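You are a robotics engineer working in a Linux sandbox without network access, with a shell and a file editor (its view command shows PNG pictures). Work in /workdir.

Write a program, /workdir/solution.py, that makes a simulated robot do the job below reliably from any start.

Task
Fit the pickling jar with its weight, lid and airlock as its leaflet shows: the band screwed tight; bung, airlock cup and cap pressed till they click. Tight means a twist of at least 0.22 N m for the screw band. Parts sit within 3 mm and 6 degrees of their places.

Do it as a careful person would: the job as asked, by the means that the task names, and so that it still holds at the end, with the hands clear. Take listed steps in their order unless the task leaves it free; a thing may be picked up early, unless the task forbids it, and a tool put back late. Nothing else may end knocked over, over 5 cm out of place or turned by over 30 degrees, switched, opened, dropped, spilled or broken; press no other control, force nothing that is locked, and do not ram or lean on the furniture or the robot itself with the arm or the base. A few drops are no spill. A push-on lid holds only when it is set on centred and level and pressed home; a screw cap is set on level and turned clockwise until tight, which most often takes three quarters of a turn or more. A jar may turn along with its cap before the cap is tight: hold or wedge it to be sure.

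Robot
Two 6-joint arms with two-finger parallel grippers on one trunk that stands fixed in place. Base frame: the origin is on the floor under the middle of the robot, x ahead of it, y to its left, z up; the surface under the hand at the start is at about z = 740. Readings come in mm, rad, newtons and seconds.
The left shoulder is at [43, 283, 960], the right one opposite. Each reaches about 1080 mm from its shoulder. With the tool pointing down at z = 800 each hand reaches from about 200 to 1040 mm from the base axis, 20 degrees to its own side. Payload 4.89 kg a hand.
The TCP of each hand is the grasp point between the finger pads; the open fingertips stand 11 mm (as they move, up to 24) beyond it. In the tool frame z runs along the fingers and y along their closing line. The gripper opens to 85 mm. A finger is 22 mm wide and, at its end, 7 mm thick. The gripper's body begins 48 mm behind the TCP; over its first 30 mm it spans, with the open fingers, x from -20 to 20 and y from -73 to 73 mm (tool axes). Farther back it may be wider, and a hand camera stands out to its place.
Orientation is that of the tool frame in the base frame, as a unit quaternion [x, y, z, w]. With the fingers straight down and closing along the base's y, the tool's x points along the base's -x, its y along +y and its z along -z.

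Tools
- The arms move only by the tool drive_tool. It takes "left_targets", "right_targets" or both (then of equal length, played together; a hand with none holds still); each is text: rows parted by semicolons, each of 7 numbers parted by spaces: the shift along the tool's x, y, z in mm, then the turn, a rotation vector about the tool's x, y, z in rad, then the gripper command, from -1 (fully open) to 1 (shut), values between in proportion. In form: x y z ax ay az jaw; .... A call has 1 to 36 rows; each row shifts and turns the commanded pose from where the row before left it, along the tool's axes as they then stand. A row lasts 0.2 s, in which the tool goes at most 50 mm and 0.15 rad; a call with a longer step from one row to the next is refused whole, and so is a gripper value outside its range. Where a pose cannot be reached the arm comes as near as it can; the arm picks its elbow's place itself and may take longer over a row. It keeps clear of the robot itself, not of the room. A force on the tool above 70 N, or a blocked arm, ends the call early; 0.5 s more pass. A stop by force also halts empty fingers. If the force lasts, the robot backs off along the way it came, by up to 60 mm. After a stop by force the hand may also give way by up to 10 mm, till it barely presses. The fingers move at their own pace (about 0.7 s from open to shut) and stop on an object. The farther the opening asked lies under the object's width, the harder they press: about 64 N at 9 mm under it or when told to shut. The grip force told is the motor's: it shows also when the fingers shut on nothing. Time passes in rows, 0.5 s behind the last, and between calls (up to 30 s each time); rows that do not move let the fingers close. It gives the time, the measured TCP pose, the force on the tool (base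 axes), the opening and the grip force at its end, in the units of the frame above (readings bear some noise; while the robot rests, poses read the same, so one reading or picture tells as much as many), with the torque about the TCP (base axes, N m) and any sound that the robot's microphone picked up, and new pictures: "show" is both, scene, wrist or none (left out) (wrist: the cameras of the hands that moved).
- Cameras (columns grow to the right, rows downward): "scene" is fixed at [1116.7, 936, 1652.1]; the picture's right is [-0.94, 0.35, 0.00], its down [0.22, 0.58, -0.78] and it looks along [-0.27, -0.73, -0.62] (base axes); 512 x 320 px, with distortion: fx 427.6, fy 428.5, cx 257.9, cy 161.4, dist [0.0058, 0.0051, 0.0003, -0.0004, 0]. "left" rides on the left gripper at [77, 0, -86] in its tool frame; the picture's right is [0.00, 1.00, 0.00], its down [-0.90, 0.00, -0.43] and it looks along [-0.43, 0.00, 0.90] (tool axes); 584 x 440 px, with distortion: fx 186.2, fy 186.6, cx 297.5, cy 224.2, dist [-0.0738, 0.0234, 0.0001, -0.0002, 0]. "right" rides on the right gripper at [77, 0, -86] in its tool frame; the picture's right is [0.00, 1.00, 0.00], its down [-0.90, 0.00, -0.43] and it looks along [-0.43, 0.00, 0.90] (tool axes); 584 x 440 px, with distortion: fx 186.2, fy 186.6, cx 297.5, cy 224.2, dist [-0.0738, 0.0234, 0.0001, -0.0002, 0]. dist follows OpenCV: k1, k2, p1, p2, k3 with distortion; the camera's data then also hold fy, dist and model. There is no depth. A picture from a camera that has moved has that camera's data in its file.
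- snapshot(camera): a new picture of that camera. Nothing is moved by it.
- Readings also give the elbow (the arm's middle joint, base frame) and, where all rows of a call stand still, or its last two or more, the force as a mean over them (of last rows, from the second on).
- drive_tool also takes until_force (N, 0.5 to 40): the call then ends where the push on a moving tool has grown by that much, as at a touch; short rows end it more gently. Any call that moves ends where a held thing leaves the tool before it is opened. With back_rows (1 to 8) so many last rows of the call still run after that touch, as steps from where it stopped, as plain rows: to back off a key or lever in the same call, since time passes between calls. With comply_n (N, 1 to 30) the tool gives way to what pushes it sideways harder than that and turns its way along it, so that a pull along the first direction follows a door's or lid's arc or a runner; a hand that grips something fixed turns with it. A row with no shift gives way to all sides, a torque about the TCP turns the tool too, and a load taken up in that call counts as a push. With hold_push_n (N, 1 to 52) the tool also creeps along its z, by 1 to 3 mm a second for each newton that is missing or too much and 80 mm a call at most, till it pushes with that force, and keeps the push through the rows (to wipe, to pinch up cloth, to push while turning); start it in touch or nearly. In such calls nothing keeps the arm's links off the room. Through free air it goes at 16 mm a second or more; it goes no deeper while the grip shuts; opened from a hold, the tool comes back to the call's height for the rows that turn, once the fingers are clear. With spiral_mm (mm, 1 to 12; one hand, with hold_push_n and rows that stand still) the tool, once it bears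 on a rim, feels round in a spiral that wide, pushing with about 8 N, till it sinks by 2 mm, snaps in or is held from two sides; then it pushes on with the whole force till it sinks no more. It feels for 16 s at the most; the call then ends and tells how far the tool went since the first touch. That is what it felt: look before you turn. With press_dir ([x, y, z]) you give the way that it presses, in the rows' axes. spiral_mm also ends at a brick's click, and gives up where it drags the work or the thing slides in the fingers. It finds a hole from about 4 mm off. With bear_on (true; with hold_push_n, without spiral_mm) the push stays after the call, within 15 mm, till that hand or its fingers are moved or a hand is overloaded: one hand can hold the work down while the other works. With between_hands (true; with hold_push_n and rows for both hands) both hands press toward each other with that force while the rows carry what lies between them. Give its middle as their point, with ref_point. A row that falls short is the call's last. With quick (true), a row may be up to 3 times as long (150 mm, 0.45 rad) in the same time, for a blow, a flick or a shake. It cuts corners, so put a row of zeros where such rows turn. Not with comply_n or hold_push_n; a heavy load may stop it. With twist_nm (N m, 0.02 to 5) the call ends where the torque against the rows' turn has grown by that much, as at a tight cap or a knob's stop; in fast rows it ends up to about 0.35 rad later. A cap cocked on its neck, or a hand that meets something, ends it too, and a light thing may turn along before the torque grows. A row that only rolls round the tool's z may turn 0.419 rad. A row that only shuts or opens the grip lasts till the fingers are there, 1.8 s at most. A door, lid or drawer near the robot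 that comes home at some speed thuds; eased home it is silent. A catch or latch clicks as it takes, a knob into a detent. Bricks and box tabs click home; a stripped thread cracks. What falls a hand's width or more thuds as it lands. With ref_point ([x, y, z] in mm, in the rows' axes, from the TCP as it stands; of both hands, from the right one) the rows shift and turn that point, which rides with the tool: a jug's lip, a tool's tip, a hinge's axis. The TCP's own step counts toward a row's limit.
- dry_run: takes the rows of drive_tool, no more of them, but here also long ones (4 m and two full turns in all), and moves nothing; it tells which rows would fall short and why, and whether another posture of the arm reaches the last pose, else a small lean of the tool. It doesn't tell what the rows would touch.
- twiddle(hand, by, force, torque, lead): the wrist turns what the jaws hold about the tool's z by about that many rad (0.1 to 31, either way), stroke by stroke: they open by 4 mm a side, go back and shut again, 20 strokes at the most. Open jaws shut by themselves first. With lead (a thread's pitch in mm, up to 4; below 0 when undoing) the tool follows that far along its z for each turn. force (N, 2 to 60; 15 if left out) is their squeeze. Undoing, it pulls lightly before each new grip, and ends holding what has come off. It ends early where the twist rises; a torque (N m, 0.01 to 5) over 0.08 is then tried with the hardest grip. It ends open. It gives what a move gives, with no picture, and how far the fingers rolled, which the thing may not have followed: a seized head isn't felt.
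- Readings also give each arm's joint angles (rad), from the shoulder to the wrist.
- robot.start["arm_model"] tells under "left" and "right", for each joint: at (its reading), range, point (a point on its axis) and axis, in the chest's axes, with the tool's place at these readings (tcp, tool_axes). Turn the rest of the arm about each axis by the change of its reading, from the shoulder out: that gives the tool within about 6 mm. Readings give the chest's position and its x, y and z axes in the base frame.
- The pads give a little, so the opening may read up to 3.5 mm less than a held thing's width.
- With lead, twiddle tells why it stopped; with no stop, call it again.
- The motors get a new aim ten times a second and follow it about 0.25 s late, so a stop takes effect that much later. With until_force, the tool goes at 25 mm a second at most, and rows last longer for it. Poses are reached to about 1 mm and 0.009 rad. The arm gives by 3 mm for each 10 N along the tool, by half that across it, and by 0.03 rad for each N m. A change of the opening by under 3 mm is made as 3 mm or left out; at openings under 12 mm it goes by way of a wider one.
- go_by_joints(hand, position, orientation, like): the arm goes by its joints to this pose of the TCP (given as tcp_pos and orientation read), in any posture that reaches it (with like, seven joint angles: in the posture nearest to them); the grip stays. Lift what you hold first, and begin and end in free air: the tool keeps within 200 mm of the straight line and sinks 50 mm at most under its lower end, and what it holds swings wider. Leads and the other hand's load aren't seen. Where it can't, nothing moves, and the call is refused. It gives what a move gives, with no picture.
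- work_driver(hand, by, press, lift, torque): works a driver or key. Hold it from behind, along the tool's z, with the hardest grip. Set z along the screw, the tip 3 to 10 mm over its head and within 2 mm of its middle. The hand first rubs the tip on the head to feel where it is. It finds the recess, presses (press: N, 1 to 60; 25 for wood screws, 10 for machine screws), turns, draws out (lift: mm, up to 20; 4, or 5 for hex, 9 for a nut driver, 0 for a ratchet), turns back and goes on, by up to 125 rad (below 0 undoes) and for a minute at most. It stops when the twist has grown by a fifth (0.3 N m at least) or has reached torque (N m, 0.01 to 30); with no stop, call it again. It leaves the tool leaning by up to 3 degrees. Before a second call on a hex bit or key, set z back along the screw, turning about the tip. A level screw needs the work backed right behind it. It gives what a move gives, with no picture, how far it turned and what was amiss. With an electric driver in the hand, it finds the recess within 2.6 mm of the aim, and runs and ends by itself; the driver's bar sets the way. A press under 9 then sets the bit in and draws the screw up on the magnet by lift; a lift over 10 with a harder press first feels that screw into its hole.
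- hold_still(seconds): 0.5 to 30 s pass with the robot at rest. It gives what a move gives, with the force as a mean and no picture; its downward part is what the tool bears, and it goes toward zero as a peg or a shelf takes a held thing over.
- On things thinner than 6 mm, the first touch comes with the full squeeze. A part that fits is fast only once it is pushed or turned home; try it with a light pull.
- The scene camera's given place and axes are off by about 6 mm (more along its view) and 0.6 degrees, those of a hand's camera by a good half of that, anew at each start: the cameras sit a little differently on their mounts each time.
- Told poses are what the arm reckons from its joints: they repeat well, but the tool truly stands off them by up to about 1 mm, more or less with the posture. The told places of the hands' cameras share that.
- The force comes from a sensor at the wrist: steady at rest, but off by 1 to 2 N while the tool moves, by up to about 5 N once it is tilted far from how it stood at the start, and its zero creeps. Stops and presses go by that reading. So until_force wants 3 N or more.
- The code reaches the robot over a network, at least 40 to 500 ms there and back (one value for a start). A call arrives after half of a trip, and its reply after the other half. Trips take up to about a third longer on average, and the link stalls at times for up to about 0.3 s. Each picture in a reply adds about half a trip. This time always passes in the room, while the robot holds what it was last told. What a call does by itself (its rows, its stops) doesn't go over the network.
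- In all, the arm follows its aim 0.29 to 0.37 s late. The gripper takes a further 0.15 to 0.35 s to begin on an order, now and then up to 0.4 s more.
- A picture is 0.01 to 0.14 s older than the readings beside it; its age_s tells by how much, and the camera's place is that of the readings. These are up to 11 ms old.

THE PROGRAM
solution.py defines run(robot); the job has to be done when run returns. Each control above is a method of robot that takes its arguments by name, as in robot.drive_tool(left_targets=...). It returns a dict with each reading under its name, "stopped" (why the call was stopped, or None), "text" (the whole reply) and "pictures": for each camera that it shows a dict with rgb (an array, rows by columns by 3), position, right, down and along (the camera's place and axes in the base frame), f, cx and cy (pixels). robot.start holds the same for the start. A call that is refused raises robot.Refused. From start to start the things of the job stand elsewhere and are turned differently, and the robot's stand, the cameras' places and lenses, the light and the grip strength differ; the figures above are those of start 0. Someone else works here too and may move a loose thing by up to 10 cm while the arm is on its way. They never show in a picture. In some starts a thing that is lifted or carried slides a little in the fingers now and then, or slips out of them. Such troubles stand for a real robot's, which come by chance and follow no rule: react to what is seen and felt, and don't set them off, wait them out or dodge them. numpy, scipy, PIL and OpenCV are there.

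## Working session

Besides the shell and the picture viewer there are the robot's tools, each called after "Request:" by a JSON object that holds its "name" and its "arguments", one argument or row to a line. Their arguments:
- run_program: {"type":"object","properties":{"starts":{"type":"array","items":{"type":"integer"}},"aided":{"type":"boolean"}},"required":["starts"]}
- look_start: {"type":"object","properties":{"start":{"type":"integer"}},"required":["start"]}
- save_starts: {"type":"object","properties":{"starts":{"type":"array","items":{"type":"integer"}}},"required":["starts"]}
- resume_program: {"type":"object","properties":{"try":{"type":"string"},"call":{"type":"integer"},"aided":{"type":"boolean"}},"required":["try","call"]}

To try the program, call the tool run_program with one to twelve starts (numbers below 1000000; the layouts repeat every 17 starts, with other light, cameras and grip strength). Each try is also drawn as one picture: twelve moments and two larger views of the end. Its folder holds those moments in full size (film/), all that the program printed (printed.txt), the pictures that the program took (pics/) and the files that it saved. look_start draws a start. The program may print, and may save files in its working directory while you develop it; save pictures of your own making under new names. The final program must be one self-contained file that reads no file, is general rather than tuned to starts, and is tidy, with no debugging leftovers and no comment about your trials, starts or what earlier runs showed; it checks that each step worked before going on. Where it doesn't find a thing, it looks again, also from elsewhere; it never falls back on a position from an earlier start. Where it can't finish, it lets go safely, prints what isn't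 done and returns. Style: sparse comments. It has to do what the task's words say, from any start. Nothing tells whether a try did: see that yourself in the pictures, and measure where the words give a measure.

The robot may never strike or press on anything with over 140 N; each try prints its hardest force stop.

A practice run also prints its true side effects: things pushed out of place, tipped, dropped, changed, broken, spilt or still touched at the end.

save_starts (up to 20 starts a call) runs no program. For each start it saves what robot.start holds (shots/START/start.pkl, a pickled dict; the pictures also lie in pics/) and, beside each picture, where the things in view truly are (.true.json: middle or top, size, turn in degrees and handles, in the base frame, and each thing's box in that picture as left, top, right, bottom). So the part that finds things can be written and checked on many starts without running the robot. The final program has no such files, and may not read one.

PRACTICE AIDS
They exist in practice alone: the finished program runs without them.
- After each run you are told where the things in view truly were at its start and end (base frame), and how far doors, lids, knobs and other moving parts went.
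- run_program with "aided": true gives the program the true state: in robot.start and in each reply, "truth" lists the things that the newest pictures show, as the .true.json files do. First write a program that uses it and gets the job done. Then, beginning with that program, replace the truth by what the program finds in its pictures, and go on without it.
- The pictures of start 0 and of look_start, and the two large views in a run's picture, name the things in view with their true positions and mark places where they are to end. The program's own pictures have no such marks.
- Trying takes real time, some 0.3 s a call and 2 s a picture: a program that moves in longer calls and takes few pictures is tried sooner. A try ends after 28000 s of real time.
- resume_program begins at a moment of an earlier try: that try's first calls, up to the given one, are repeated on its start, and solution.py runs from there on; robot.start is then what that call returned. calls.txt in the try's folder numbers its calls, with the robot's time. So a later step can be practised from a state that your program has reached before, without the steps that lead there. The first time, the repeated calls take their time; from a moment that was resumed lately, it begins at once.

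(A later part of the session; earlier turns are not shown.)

```bash
cd /workdir && ls -la . src dev runs | head -100 && cat src/a_geom.py src/c_kin.py
```

```text
.:
total 48
drwxr-xr-x  9 agent agent 4096 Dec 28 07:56 .
drwxr-xr-x 22 root  root  4096 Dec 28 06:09 ..
drwxr-xr-x  2 agent agent 4096 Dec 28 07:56 dev
drwxr-xr-x  2 agent agent 4096 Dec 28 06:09 pics
drwxr-xr-x 12 agent agent 4096 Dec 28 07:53 runs
drwxr-xr-x 19 agent agent 4096 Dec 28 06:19 shots
-rw-r--r--  1 agent agent 4549 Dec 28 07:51 solution.py
drwxr-xr-x  2 agent agent 4096 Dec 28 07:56 src
drwxr-xr-x  3 agent agent 4096 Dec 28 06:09 start0
drwxr-xr-x  2 agent agent 4096 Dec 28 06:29 v

dev:
total 28
drwxr-xr-x 2 agent agent 4096 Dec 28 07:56 .
drwxr-xr-x 9 agent agent 4096 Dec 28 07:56 ..
-rw-r--r-- 1 agent agent 3539 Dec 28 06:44 base0.py
-rw-r--r-- 1 agent agent  414 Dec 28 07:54 cam.py
-rw-r--r-- 1 agent agent  720 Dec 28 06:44 mont.py
-rw-r--r-- 1 agent agent  441 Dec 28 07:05 pl.py
-rw-r--r-- 1 agent agent  707 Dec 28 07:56 t_kin.py

runs:
total 48
drwxr-xr-x 12 agent agent 4096 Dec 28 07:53 .
drwxr-xr-x  9 agent agent 4096 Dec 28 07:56 ..
drwxr-xr-x  3 agent agent 4096 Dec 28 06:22 002_start5
drwxr-xr-x  4 agent agent 4096 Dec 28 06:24 003_start0
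drwxr-xr-x  4 agent agent 4096 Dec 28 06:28 004_start0
drwxr-xr-x  4 agent agent 4096 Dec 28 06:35 005_start6
drwxr-xr-x  4 agent agent 4096 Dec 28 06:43 006_start6
drwxr-xr-x  4 agent agent 4096 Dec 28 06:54 007_start6
drwxr-xr-x  4 agent agent 4096 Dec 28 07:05 008_start6
drwxr-xr-x  4 agent agent 4096 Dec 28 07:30 009_start6
drwxr-xr-x  4 agent agent 4096 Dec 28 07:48 010_start6
drwxr-xr-x  4 agent agent 4096 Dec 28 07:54 011_start2

src:
total 20
drwxr-xr-x 2 agent agent 4096 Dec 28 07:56 .
drwxr-xr-x 9 agent agent 4096 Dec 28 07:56 ..
-rw-r--r-- 1 agent agent 1820 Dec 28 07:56 a_geom.py
-rw-r--r-- 1 agent agent 4700 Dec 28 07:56 c_kin.py
"""Fits the pickling jar: follower, weight, lid, band, bung, airlock cup, bell and cap.

Lengths are in mm and angles in rad; places are in the base frame unless a name says otherwise.
"""
from dataclasses import dataclass

import cv2
import numpy as np
from scipy import ndimage, optimize
from scipy.spatial.transform import Rotation

TABLE = 740.0
TRAY_FLOOR = TABLE + 6
UP = np.array([0.0, 0.0, 1.0])
DOWN = np.diag([-1.0, 1.0, -1.0])
FULL_OPENING = 85.2
CAMERA_AT = np.array([77.0, 0.0, -86.0])


class Trouble(Exception):
    """A step did not work."""


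def unit(v):
    v = np.asarray(v, float)
    return v / np.maximum(np.linalg.norm(v, axis=-1, keepdims=True), 1e-9)


def rotation(vector):
    return Rotation.from_rotvec(vector).as_matrix()


def rotation_vector(matrix):
    return Rotation.from_matrix(matrix).as_rotvec()


def angle_between(a, b):
    return float(np.arccos(np.clip(unit(a) @ unit(b), -1, 1)))


def frame(place=(0, 0, 0), axes=np.eye(3)):
    pose = np.eye(4)
    pose[:3, :3], pose[:3, 3] = axes, place
    return pose


def shifted(pose, by):
    pose = np.array(pose, float)
    pose[..., :3, 3] += by
    return pose


def carry(pose, points):
    return np.asarray(points, float) @ pose[:3, :3].T + pose[:3, 3]


def axis_frame(foot, axis):
    """A frame at foot whose z is axis."""
    axis = unit(axis)
    x = unit(np.cross([0, 1, 0] if abs(axis[1]) < 0.9 else [1, 0, 0], axis))
    return frame(foot, np.column_stack([x, np.cross(axis, x), axis]))


def tool_axes(yaw, lean=0.0):
    """Fingers down; a positive lean lowers the camera's side."""
    return rotation([0, 0, yaw]) @ rotation([0, -lean, 0]) @ DOWN


def fingertip(opening):
    """How far the fingertips stand beyond the TCP."""
    return np.sqrt(57.3 ** 2 - (36.8 - (FULL_OPENING - opening) / 2) ** 2) - 32.9


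class Arm:
    """Kinematics of one arm with its elbow up, for arrays of poses or joints."""

    def __init__(self, side, model, chest):
        at, axis = np.array(model["point"]), np.array(model["axis"])
        self.inward = 1 if side == "right" else -1
        self.base = np.asarray(chest) + at[0]
        across = axis[1]

        def length(a, b):
            return np.linalg.norm(np.cross(b - a, across))

        self.upper, self.fore, self.wrist = length(at[1], at[3]), length(at[3], at[4]), length(at[5], at[6]) / 2 ** 0.5
        self.offset = (at[5] - at[0]) @ across
        self.hand = (np.array(model["tcp"]) - at[5]) @ np.array(model["tool_axes"])[2]
        limits = np.delete(np.array(model["range"]), 2, axis=0)
        self.low = np.maximum(limits[:, 0] + 0.12, [-9, -9, 0.22, -9, 0.3, -9])
        self.high = np.minimum(limits[:, 1] - 0.12, [9, 9, 9, 9, np.pi - 0.3, 9])

    def plane(self, first_joint):
        heading = self.inward * first_joint
        c, s, zero = np.cos(heading), np.sin(heading), np.zeros_like(heading)
        return np.stack([c, s, zero], -1), np.stack([-s, c, zero], -1)

    def joints(self, poses):
        """Joint angles for the poses, and whether each is within reach."""
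        x, z = poses[..., :3, 0], poses[..., :3, 2]
        centre = poses[..., :3, 3] - self.hand * z - self.base
        radius = np.maximum(np.hypot(centre[..., 0], centre[..., 1]), 150)
        q1 = self.inward * (np.arctan2(centre[..., 1], centre[..., 0]) - np.arcsin(self.offset / radius))
        out, across = self.plane(q1)
        link = unit(np.cross(z, across))
        wrist = centre - self.wrist * link
        r, h = (wrist * out).sum(-1), wrist[..., 2]
        bend = (r * r + h * h - self.upper ** 2 - self.fore ** 2) / (2 * self.upper * self.fore)
        q3 = np.arccos(np.clip(bend, -1, 1))
        q2 = np.arctan2(r, h) - np.arctan2(self.fore * np.sin(q3), self.upper + self.fore * np.cos(q3))
        q4 = q2 + q3 + np.arctan2(link[..., 2], (link * out).sum(-1))
        q5 = np.pi / 2 - self.inward * np.arcsin(np.clip((z * across).sum(-1), -1, 1))
        q6 = self.inward * np.arctan2((np.cross(link, -x) * z).sum(-1), (link * -x).sum(-1))
        q = np.stack([q1, q2, q3, q4, q5, q6], -1)
        return q, ((q > self.low) & (q < self.high)).all(-1)

    def chain(self, q):
        out, across = self.plane(q[..., 0])
        a, b = q[..., 1, None], q[..., 1, None] + q[..., 2, None]
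        pitch, swing, roll = q[..., 3, None] - b, q[..., 4, None], self.inward * q[..., 5, None]
        elbow = self.base + self.upper * (np.sin(a) * out + np.cos(a) * UP)
        wrist = elbow + self.fore * (np.sin(b) * out + np.cos(b) * UP)
        link = np.cos(pitch) * out + np.sin(pitch) * UP
        z = np.sin(swing) * np.cross(across, link) + self.inward * np.cos(swing) * across
        x = -np.cos(roll) * link - np.sin(roll) * np.cross(z, link)
        poses = np.zeros(q.shape[:-1] + (4, 4))
        place = wrist + self.offset * across + self.wrist * link + self.hand * z
        poses[..., :3, :] = np.stack([x, np.cross(z, x), z, place], -1)
        poses[..., 3, 3] = 1
        return poses, elbow, wrist, link, self.inward * across

    def poses(self, q):
        return self.chain(q)[0]

    def link_balls(self, q):
        """Centres and radii of balls that cover the arm up to the wrist."""
        _, elbow, wrist, link, inward = self.chain(q)
        balls = [(self.base + t * (elbow - self.base) + 138 * inward, 56) for t in np.arange(0.4, 1, 0.12)]
        balls += [(elbow + d * inward, 62) for d in (150, 95, 40, -10)]
        balls += [(elbow + t * (wrist - elbow) + 7 * inward, 54 - 12 * t) for t in np.arange(0.12, 1, 0.1)]
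        balls += [(wrist + d * inward, 43) for d in (-20, 20, 60, 100)]
        balls += [(wrist + abs(self.offset) * inward + d * link, 43) for d in (-25, 15, 55)]
        return np.stack([c for c, _ in balls], -2), np.array([r for _, r in balls], float)


def gripper_balls(opening):
    """Balls (x, y, z, radius) in the tool frame that cover the gripper and its camera."""
    tip, half = fingertip(opening), opening / 2
    balls = [(0, 0, z, 41) for z in (-270, -235, -200, -165, -130)]
    balls += [(83, 0, -98, 21), (55, 0, -116, 14), (-42, 0, -90, 17), (-42, 0, -110, 17), (0, 0, -70, 24)]
    for s in (-1, 1):
        balls += [(x, s * (half + 3.5), tip - 4, 4) for x in (-7.5, 0, 7.5)]
        balls += [(x, s * (half + 6), tip - z, 6.5) for x in (-5, 5) for z in (12, 23, 34)]
        balls += [(0, s * (half + 14), tip - 48, 16), (0, s * (half / 2 + 33), tip - 66, 20),
                  (0, s * (half / 5 + 46), tip - 90, 21), (0, s * 25, -82, 24)]
    return np.array(balls, float)
```

```bash
cd /workdir && cat dev/base0.py dev/cam.py dev/mont.py && cat solution.py | tail -120
```

```text
import numpy as np, pickle, cv2
from scipy.spatial.transform import Rotation as Rot
DOWN=np.array([[-1.,0,0],[0,1,0],[0,0,-1]])
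def rz(a): return Rot.from_rotvec([0,0,a]).as_matrix()
def ry(a): return Rot.from_rotvec([0,a,0]).as_matrix()
def rx(a): return Rot.from_rotvec([a,0,0]).as_matrix()
class B:
    def __init__(s,robot):
        s.r=robot; s.last=robot.start; s.jaw={'left':-1,'right':-1}; s.n=0
        s.truth={}
        s.up(robot.start)
    def up(s,r):
        if 'left_tcp_pos' in r: s.last=r
        tr=r.get('truth')
        if tr:
            if isinstance(tr,dict): tr=tr.get('things',[])
            for t in tr: s.truth[t['name']]=t
        return r
    def pose(s,h):
        return np.array(s.last[h+'_tcp_pos'],float),Rot.from_quat(s.last[h+'_orientation']).as_matrix()
    def rows(s,p0,R0,p1,R1,jaw,step=45,turn=0.14):
        rv=Rot.from_matrix(R0.T@R1).as_rotvec()
        n=max(1,int(np.ceil(max(np.linalg.norm(p1-p0)/step,np.linalg.norm(rv)/turn))))
        out=[];R=R0
        for i in range(n):
            out.append([*(R.T@(p1-p0)/n),*(rv/n),jaw]); R=R@Rot.from_rotvec(rv/n).as_matrix()
        return out
    def send(s,h,rows,**k):
        for i in range(0,len(rows),36):
            r=s.up(s.r.drive_tool(**{h+'_targets':';'.join(' '.join('%.5f'%v for v in x) for x in rows[i:i+36])},**k))
            if r['stopped']: print('stopped',r['stopped']); break
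        return r
    def go(s,h,p,R=None,jaw=None,step=45,**k):
        p0,R0=s.pose(h)
        if R is None: R=R0
        if jaw is not None: s.jaw[h]=jaw
        r=s.send(h,s.rows(p0,R0,np.array(p,float),R,s.jaw[h],step),**k)
        q,Q=s.pose(h)
        print('go',h,np.round(p,1),'err',np.round(q-p,1),np.round(Rot.from_matrix(Q@R.T).as_rotvec(),3),'F',r[h+'_wrist_force'],'T',r[h+'_torque'],'w',r[h+'_grip_width'],r[h+'_grip_force'],'t',r['time_s'])
        return r
    def snap(s,c,tag):
        r=s.up(s.r.snapshot(camera=c))
        pickle.dump({k:v for k,v in r.items()},open('s%03d_%s.pkl'%(s.n,tag),'wb')); s.n+=1
        return r
def jawof(w): return float(np.clip(1-2*(w+0.5)/86,-1,1))
def tip(w): return 11+np.sqrt(57.3**2-(36.8-(85.2-w)/2)**2)-43.9
def show(r,h,tag=''):
    extra={k:v for k,v in r.items() if not k.startswith(('left_','right_','chest','left j','right j','stopped')) and k not in('text','truth','pictures','time_s','stopped')}
    print(tag,r['time_s'],r[h+'_tcp_pos'],r[h+'_orientation'],'w',r[h+'_grip_width'],r[h+'_grip_force'],'F',r[h+'_wrist_force'],'T',r[h+'_torque'],r['stopped'],extra)
def grip(b,h,w):
    b.jaw[h]=jawof(w); r=b.send(h,[[0,0,0,0,0,0,b.jaw[h]]]); show(r,h,'grip %.1f'%w); return r
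def fine(b,h,p,R):
    for i in range(4):
        r=b.go(h,p,R)
        if np.linalg.norm((b.pose(h)[0]-p)[:2])<0.5: break
    return r
def down(b,h,d,step=2,**k):
    n=int(np.ceil(abs(d)/step)); R=b.pose(h)[1]
    r=b.send(h,[[*(R.T@[0,0,-d/n]),0,0,0,b.jaw[h]]]*n,**k); show(r,h,'down %s %s'%(d,k)); return r
def tr(b,*ns):
    for n in ns:
        t=b.truth.get(n); print('   TRUTH',n,t and (t['centre'],t['tilt'],t['yaw'],t['foot_top_z']))
def pick(b,h,name,w,depth,R=DOWN,sq=3,pre=14,hi=930):
    c=np.array(b.truth[name]['centre'])
    b.go(h,[c[0],c[1],hi],R,jaw=jawof(min(85,w+pre)))
    b.go(h,[c[0],c[1],850],R); b.snap(h,'pre')
    t=b.truth[name]; c=np.array(t['centre']); top=t['foot_top_z'][1]
    p=np.array([c[0],c[1],top-depth+tip(w)])
    b.go(h,p+[0,0,25],R); fine(b,h,p,R); b.snap(h,'at')
    grip(b,h,w-sq); b.snap(h,'held')
    b.go(h,[c[0],c[1],hi],R); b.snap(h,'lifted'); tr(b,name)
import numpy as np, cv2, pickle
def proj(p,X):
    Rm=np.array([p['right'],p['down'],p['along']]); q=(X-p['position'])@Rm.T
    x=q[...,0]/q[...,2]; y=q[...,1]/q[...,2]; r=x*x+y*y; k=p['dist']
    g=1+k[0]*r+k[1]*r*r
    return np.stack([p['f']*(x*g+2*k[2]*x*y+k[3]*(r+2*x*x))+p['cx'],p['fy']*(y*g+k[2]*(r+2*y*y)+2*k[3]*x*y)+p['cy']],-1)
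def load(f): return list(pickle.load(open(f,'rb'))['pictures'].values())[0]
import sys,pickle,glob
from PIL import Image,ImageDraw
def mont(files,box,out,cols=4,sc=2.0):
    w,h=int((box[2]-box[0])*sc),int((box[3]-box[1])*sc)
    M=Image.new('RGB',(w*cols,h*((len(files)+cols-1)//cols)))
    for j,f in enumerate(files):
        if f.endswith('pkl'):
            d=pickle.load(open(f,'rb')); im=Image.fromarray(list(d['pictures'].values())[0]['rgb'])
        else: im=Image.open(f)
        im=im.crop(box).resize((w,h),Image.LANCZOS); ImageDraw.Draw(im).text((3,3),f.split('/')[-1],fill=(255,0,255))
        M.paste(im,(w*(j%cols),h*(j//cols)))
    M.save(out)
if __name__=='__main__':
    mont(sys.argv[5:],tuple(map(int,sys.argv[1].split(','))),sys.argv[2],int(sys.argv[3]),float(sys.argv[4]))
import numpy as np, pickle, cv2
from scipy.spatial.transform import Rotation as Rot
DOWN=np.array([[-1.,0,0],[0,1,0],[0,0,-1]])
def rz(a): return Rot.from_rotvec([0,0,a]).as_matrix()
def ry(a): return Rot.from_rotvec([0,a,0]).as_matrix()
def rx(a): return Rot.from_rotvec([a,0,0]).as_matrix()
class B:
    def __init__(s,robot):
        s.r=robot; s.last=robot.start; s.jaw={'left':-1,'right':-1}; s.n=0
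        s.truth={}
        s.up(robot.start)
    def up(s,r):
        if 'left_tcp_pos' in r: s.last=r
        tr=r.get('truth')
        if tr:
            if isinstance(tr,dict): tr=tr.get('things',[])
            for t in tr: s.truth[t['name']]=t
        return r
    def pose(s,h):
        return np.array(s.last[h+'_tcp_pos'],float),Rot.from_quat(s.last[h+'_orientation']).as_matrix()
    def rows(s,p0,R0,p1,R1,jaw,step=45,turn=0.14):
        rv=Rot.from_matrix(R0.T@R1).as_rotvec()
        n=max(1,int(np.ceil(max(np.linalg.norm(p1-p0)/step,np.linalg.norm(rv)/turn))))
        out=[];R=R0
        for i in range(n):
            out.append([*(R.T@(p1-p0)/n),*(rv/n),jaw]); R=R@Rot.from_rotvec(rv/n).as_matrix()
        return out
    def send(s,h,rows,**k):
        for i in range(0,len(rows),36):
            r=s.up(s.r.drive_tool(**{h+'_targets':';'.join(' '.join('%.5f'%v for v in x) for x in rows[i:i+36])},**k))
            if r['stopped']: print('stopped',r['stopped']); break
        return r
    def go(s,h,p,R=None,jaw=None,step=45,**k):
        p0,R0=s.pose(h)
        if R is None: R=R0
        if jaw is not None: s.jaw[h]=jaw
        r=s.send(h,s.rows(p0,R0,np.array(p,float),R,s.jaw[h],step),**k)
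        q,Q=s.pose(h)
        print('go',h,np.round(p,1),'err',np.round(q-p,1),np.round(Rot.from_matrix(Q@R.T).as_rotvec(),3),'F',r[h+'_wrist_force'],'T',r[h+'_torque'],'w',r[h+'_grip_width'],r[h+'_grip_force'],'t',r['time_s'])
        return r
    def snap(s,c,tag):
        r=s.up(s.r.snapshot(camera=c))
        pickle.dump({k:v for k,v in r.items()},open('s%03d_%s.pkl'%(s.n,tag),'wb')); s.n+=1
        return r
def jawof(w): return float(np.clip(1-2*(w+0.5)/86,-1,1))
def tip(w): return 11+np.sqrt(57.3**2-(36.8-(85.2-w)/2)**2)-43.9
def show(r,h,tag=''):
    extra={k:v for k,v in r.items() if not k.startswith(('left_','right_','chest','left j','right j','stopped')) and k not in('text','truth','pictures','time_s','stopped')}
    print(tag,r['time_s'],r[h+'_tcp_pos'],r[h+'_orientation'],'w',r[h+'_grip_width'],r[h+'_grip_force'],'F',r[h+'_wrist_force'],'T',r[h+'_torque'],r['stopped'],extra)
def grip(b,h,w):
    b.jaw[h]=jawof(w); r=b.send(h,[[0,0,0,0,0,0,b.jaw[h]]]); show(r,h,'grip %.1f'%w); return r
def fine(b,h,p,R):
    for i in range(4):
        r=b.go(h,p,R)
        if np.linalg.norm((b.pose(h)[0]-p)[:2])<0.5: break
    return r
def down(b,h,d,step=2,**k):
    n=int(np.ceil(abs(d)/step)); R=b.pose(h)[1]
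    r=b.send(h,[[*(R.T@[0,0,-d/n]),0,0,0,b.jaw[h]]]*n,**k); show(r,h,'down %s %s'%(d,k)); return r
def tr(b,*ns):
    for n in ns:
        t=b.truth.get(n); print('   TRUTH',n,t and (t['centre'],t['tilt'],t['yaw'],t['foot_top_z']))
def pick(b,h,name,w,depth,R=DOWN,sq=3,pre=14,hi=930):
    c=np.array(b.truth[name]['centre'])
    b.go(h,[c[0],c[1],hi],R,jaw=jawof(min(85,w+pre)))
    b.go(h,[c[0],c[1],850],R); b.snap(h,'pre')
    t=b.truth[name]; c=np.array(t['centre']); top=t['foot_top_z'][1]
    p=np.array([c[0],c[1],top-depth+tip(w)])
    b.go(h,p+[0,0,25],R); fine(b,h,p,R); b.snap(h,'at')
    grip(b,h,w-sq); b.snap(h,'held')
    b.go(h,[c[0],c[1],hi],R); b.snap(h,'lifted'); tr(b,name)
def run(robot):
    b=B(robot)
    b.go('left',[800,350,1000],DOWN)
    b.go('right',[800,-60,850],DOWN,jaw=jawof(30))
    R=rx(-1.15)@rz(-np.pi/2)@DOWN
    for y,z in((130,1000),(60,1030)):
        r=b.go('left',[800,y,z],R); b.snap('left','hand'); pickle.dump(b.last,open('st%d.pkl'%b.n,'wb'))
    b.go('left',[800,130,1000],R)
    b.go('right',[800,-60,850],DOWN@rz(-np.pi/2)); b.snap('left','hand'); pickle.dump(b.last,open('st%d.pkl'%b.n,'wb'))
    b.go('right',[800,-60,850],DOWN)
    b.go('right',[800,-60,850],DOWN@rz(np.pi/2)); b.snap('left','hand'); pickle.dump(b.last,open('st%d.pkl'%b.n,'wb'))
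    b.go('right',[800,-60,930],DOWN@rz(np.pi/2)); b.snap('left','hand'); pickle.dump(b.last,open('st%d.pkl'%b.n,'wb'))
    b.go('right',[800,-60,930],DOWN); b.snap('left','hand'); pickle.dump(b.last,open('st%d.pkl'%b.n,'wb'))
    b.go('left',[800,130,1150],R); b.snap('left','hand'); pickle.dump(b.last,open('st%d.pkl'%b.n,'wb'))
    b.snap('scene','hand'); pickle.dump(b.last,open('st%d.pkl'%b.n,'wb'))
```

```bash
cd /workdir && ls runs/004_start0 runs/006_start6 runs/010_start6 | head -150; ls shots/0/pics; python3 dev/mont.py 0,0,584,440 v/m1.png 3 1.0 shots/0/pics/000_left.png shots/0/pics/000_right.png shots/7/pics/000_left.png shots/7/pics/000_right.png shots/12/pics/000_left.png shots/12/pics/000_right.png
```

```text
runs/004_start0:
calls.txt
film
film.png
pics
printed.txt
s000_leaf.pkl
s001_leaf.pkl
s002_leaf.pkl
s003_follower.pkl
s004_follower.pkl
s005_weight.pkl
s006_weight.pkl
s007_lid.pkl
s008_lid.pkl
s009_band.pkl
s010_band.pkl
s011_jar.pkl
s012_jar.pkl
s013_bell.pkl
s014_bell.pkl
s015_bung.pkl
s016_bung.pkl
s017_cup.pkl
s018_cup.pkl
s019_cap.pkl
s020_cap.pkl
solution.py

runs/006_start6:
calls.txt
film
film.png
pics
printed.txt
s000_side.pkl
s001_pre.pkl
s002_at.pkl
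s003_held.pkl
s004_lifted.pkl
s005_over.pkl
s006_over.pkl
s007_side.pkl
s008_in.pkl
s009_side.pkl
s010_after.pkl
s011_side.pkl
s012_after.pkl
s013_pre.pkl
s014_at.pkl
s015_held.pkl
s016_lifted.pkl
s017_over.pkl
s018_over.pkl
s019_side.pkl
s020_in.pkl
s021_side.pkl
s022_after.pkl
s023_side.pkl
s024_after.pkl
s025_pre.pkl
s026_at.pkl
s027_held.pkl
s028_lifted.pkl
s029_over.pkl
s030_side.pkl
s031_over.pkl
s032_side.pkl
s033_in.pkl
s034_side.pkl
s035_after.pkl
s036_side.pkl
s037_after.pkl
s038_pre.pkl
s039_at.pkl
s040_held.pkl
s041_lifted.pkl
s042_over.pkl
s043_side.pkl
s044_over.pkl
s045_side.pkl
s046_in.pkl
s047_side.pkl
solution.py

runs/010_start6:
calls.txt
film
film.png
pics
printed.txt
s000_side.pkl
s001_pre.pkl
s002_at.pkl
s003_held.pkl
s004_lifted.pkl
s005_over.pkl
s006_side.pkl
s007_over.pkl
s008_side.pkl
s009_side.pkl
s010_side.pkl
s011_side.pkl
s012_side.pkl
s013_side.pkl
s014_side.pkl
s015_side.pkl
s016_side.pkl
s017_side.pkl
s018_side.pkl
s019_side.pkl
s020_side.pkl
s021_side.pkl
s022_side.pkl
s023_side.pkl
s024_side.pkl
s025_side.pkl
s026_side.pkl
s027_side.pkl
s028_side.pkl
s029_side.pkl
s030_side.pkl
s031_side.pkl
s032_side.pkl
s033_side.pkl
s034_after.pkl
s035_side.pkl
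s036_after.pkl
s037_pre.pkl
s038_at.pkl
s039_held.pkl
s040_lifted.pkl
s041_over.pkl
s042_side.pkl
s043_over.pkl
s044_side.pkl
s045_side.pkl
s046_side.pkl
s047_after.pkl
s048_side.pkl
s049_after.pkl
s050_pre.pkl
s051_at.pkl
s052_held.pkl
s053_lifted.pkl
s054_over.pkl
s055_side.pkl
s056_over.pkl
s057_side.pkl
s058_side.pkl
000_left.json
000_left.png
000_left.true.json
000_right.json
000_right.png
000_right.true.json
000_scene.json
000_scene.png
000_scene.true.json
```

View /workdir/v/m1.png

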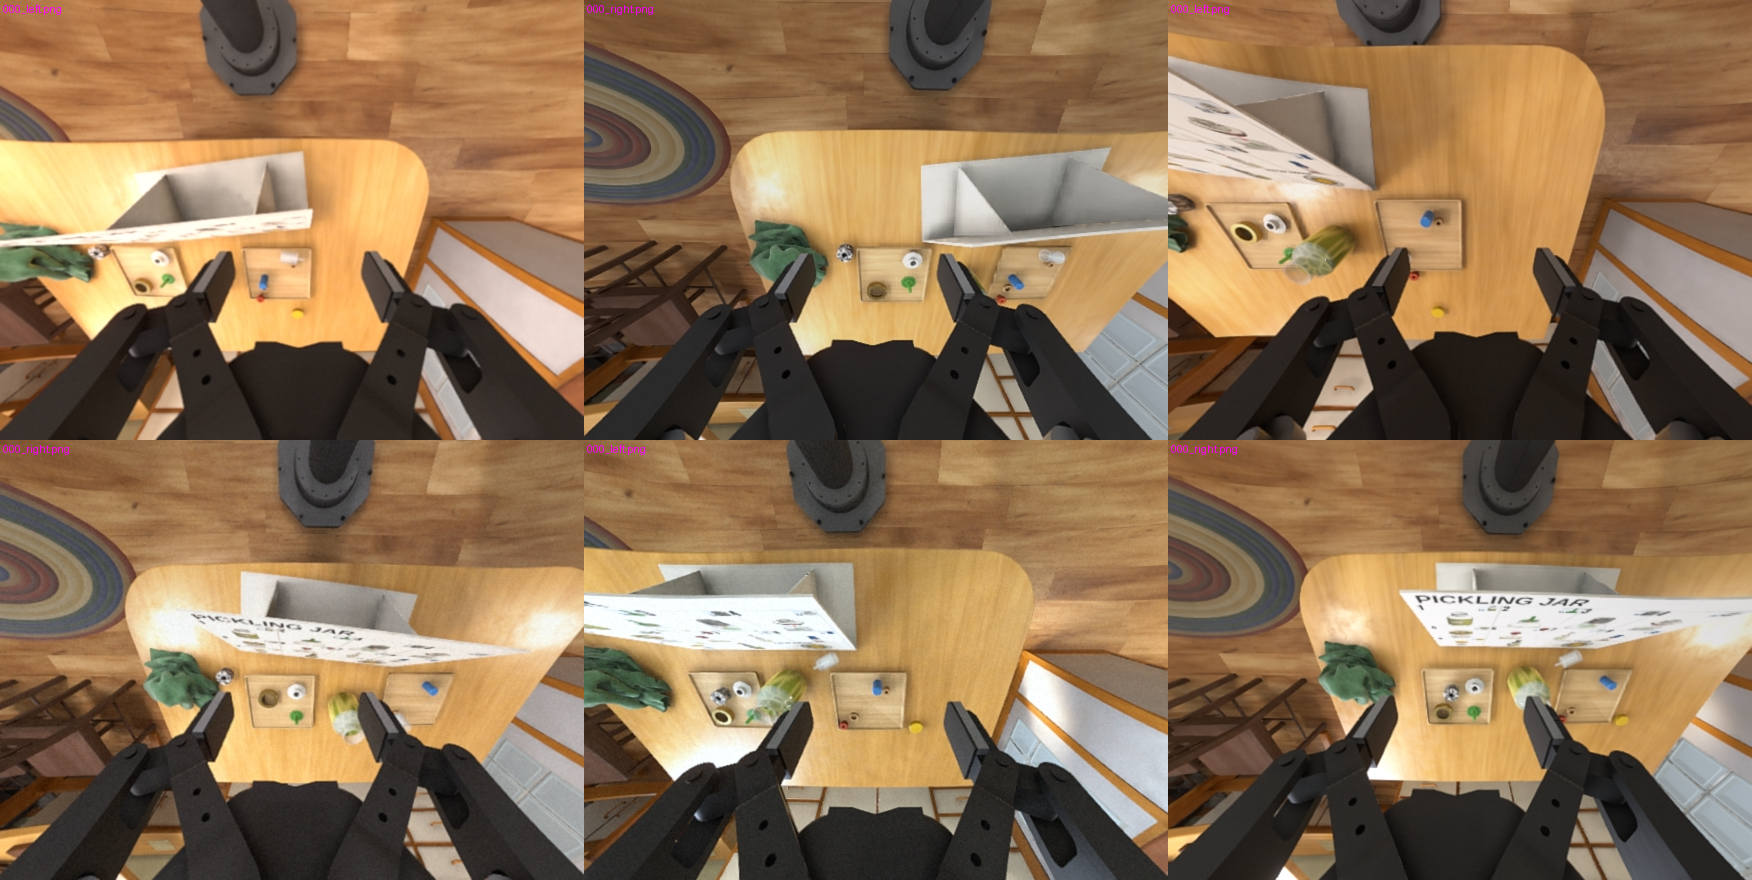

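```bash
cd /workdir && R=runs/006_start6; python3 dev/mont.py 147,100,447,400 v/m1.png 6 1.0 $R/s001* $R/s002* $R/s003* $R/s004* $R/s005* $R/s006* $R/s008* $R/s010* $R/s012* $R/s013* $R/s014* $R/s015* $R/s016* $R/s017* $R/s018* $R/s020* $R/s022* $R/s024* $R/s025* $R/s026* $R/s027* $R/s028* $R/s029* $R/s031*; R=runs/010_start6; python3 dev/mont.py 147,100,447,400 v/m2.png 6 1.0 $R/s001* $R/s002* $R/s003* $R/s004* $R/s005* $R/s007* $R/s034* $R/s036* $R/s037* $R/s038* $R/s039* $R/s040* $R/s041* $R/s043* $R/s047* $R/s049* $R/s050* $R/s051* $R/s052* $R/s053* $R/s054* $R/s056* $R/s055* $R/s058*
```

```text
(no output)
```

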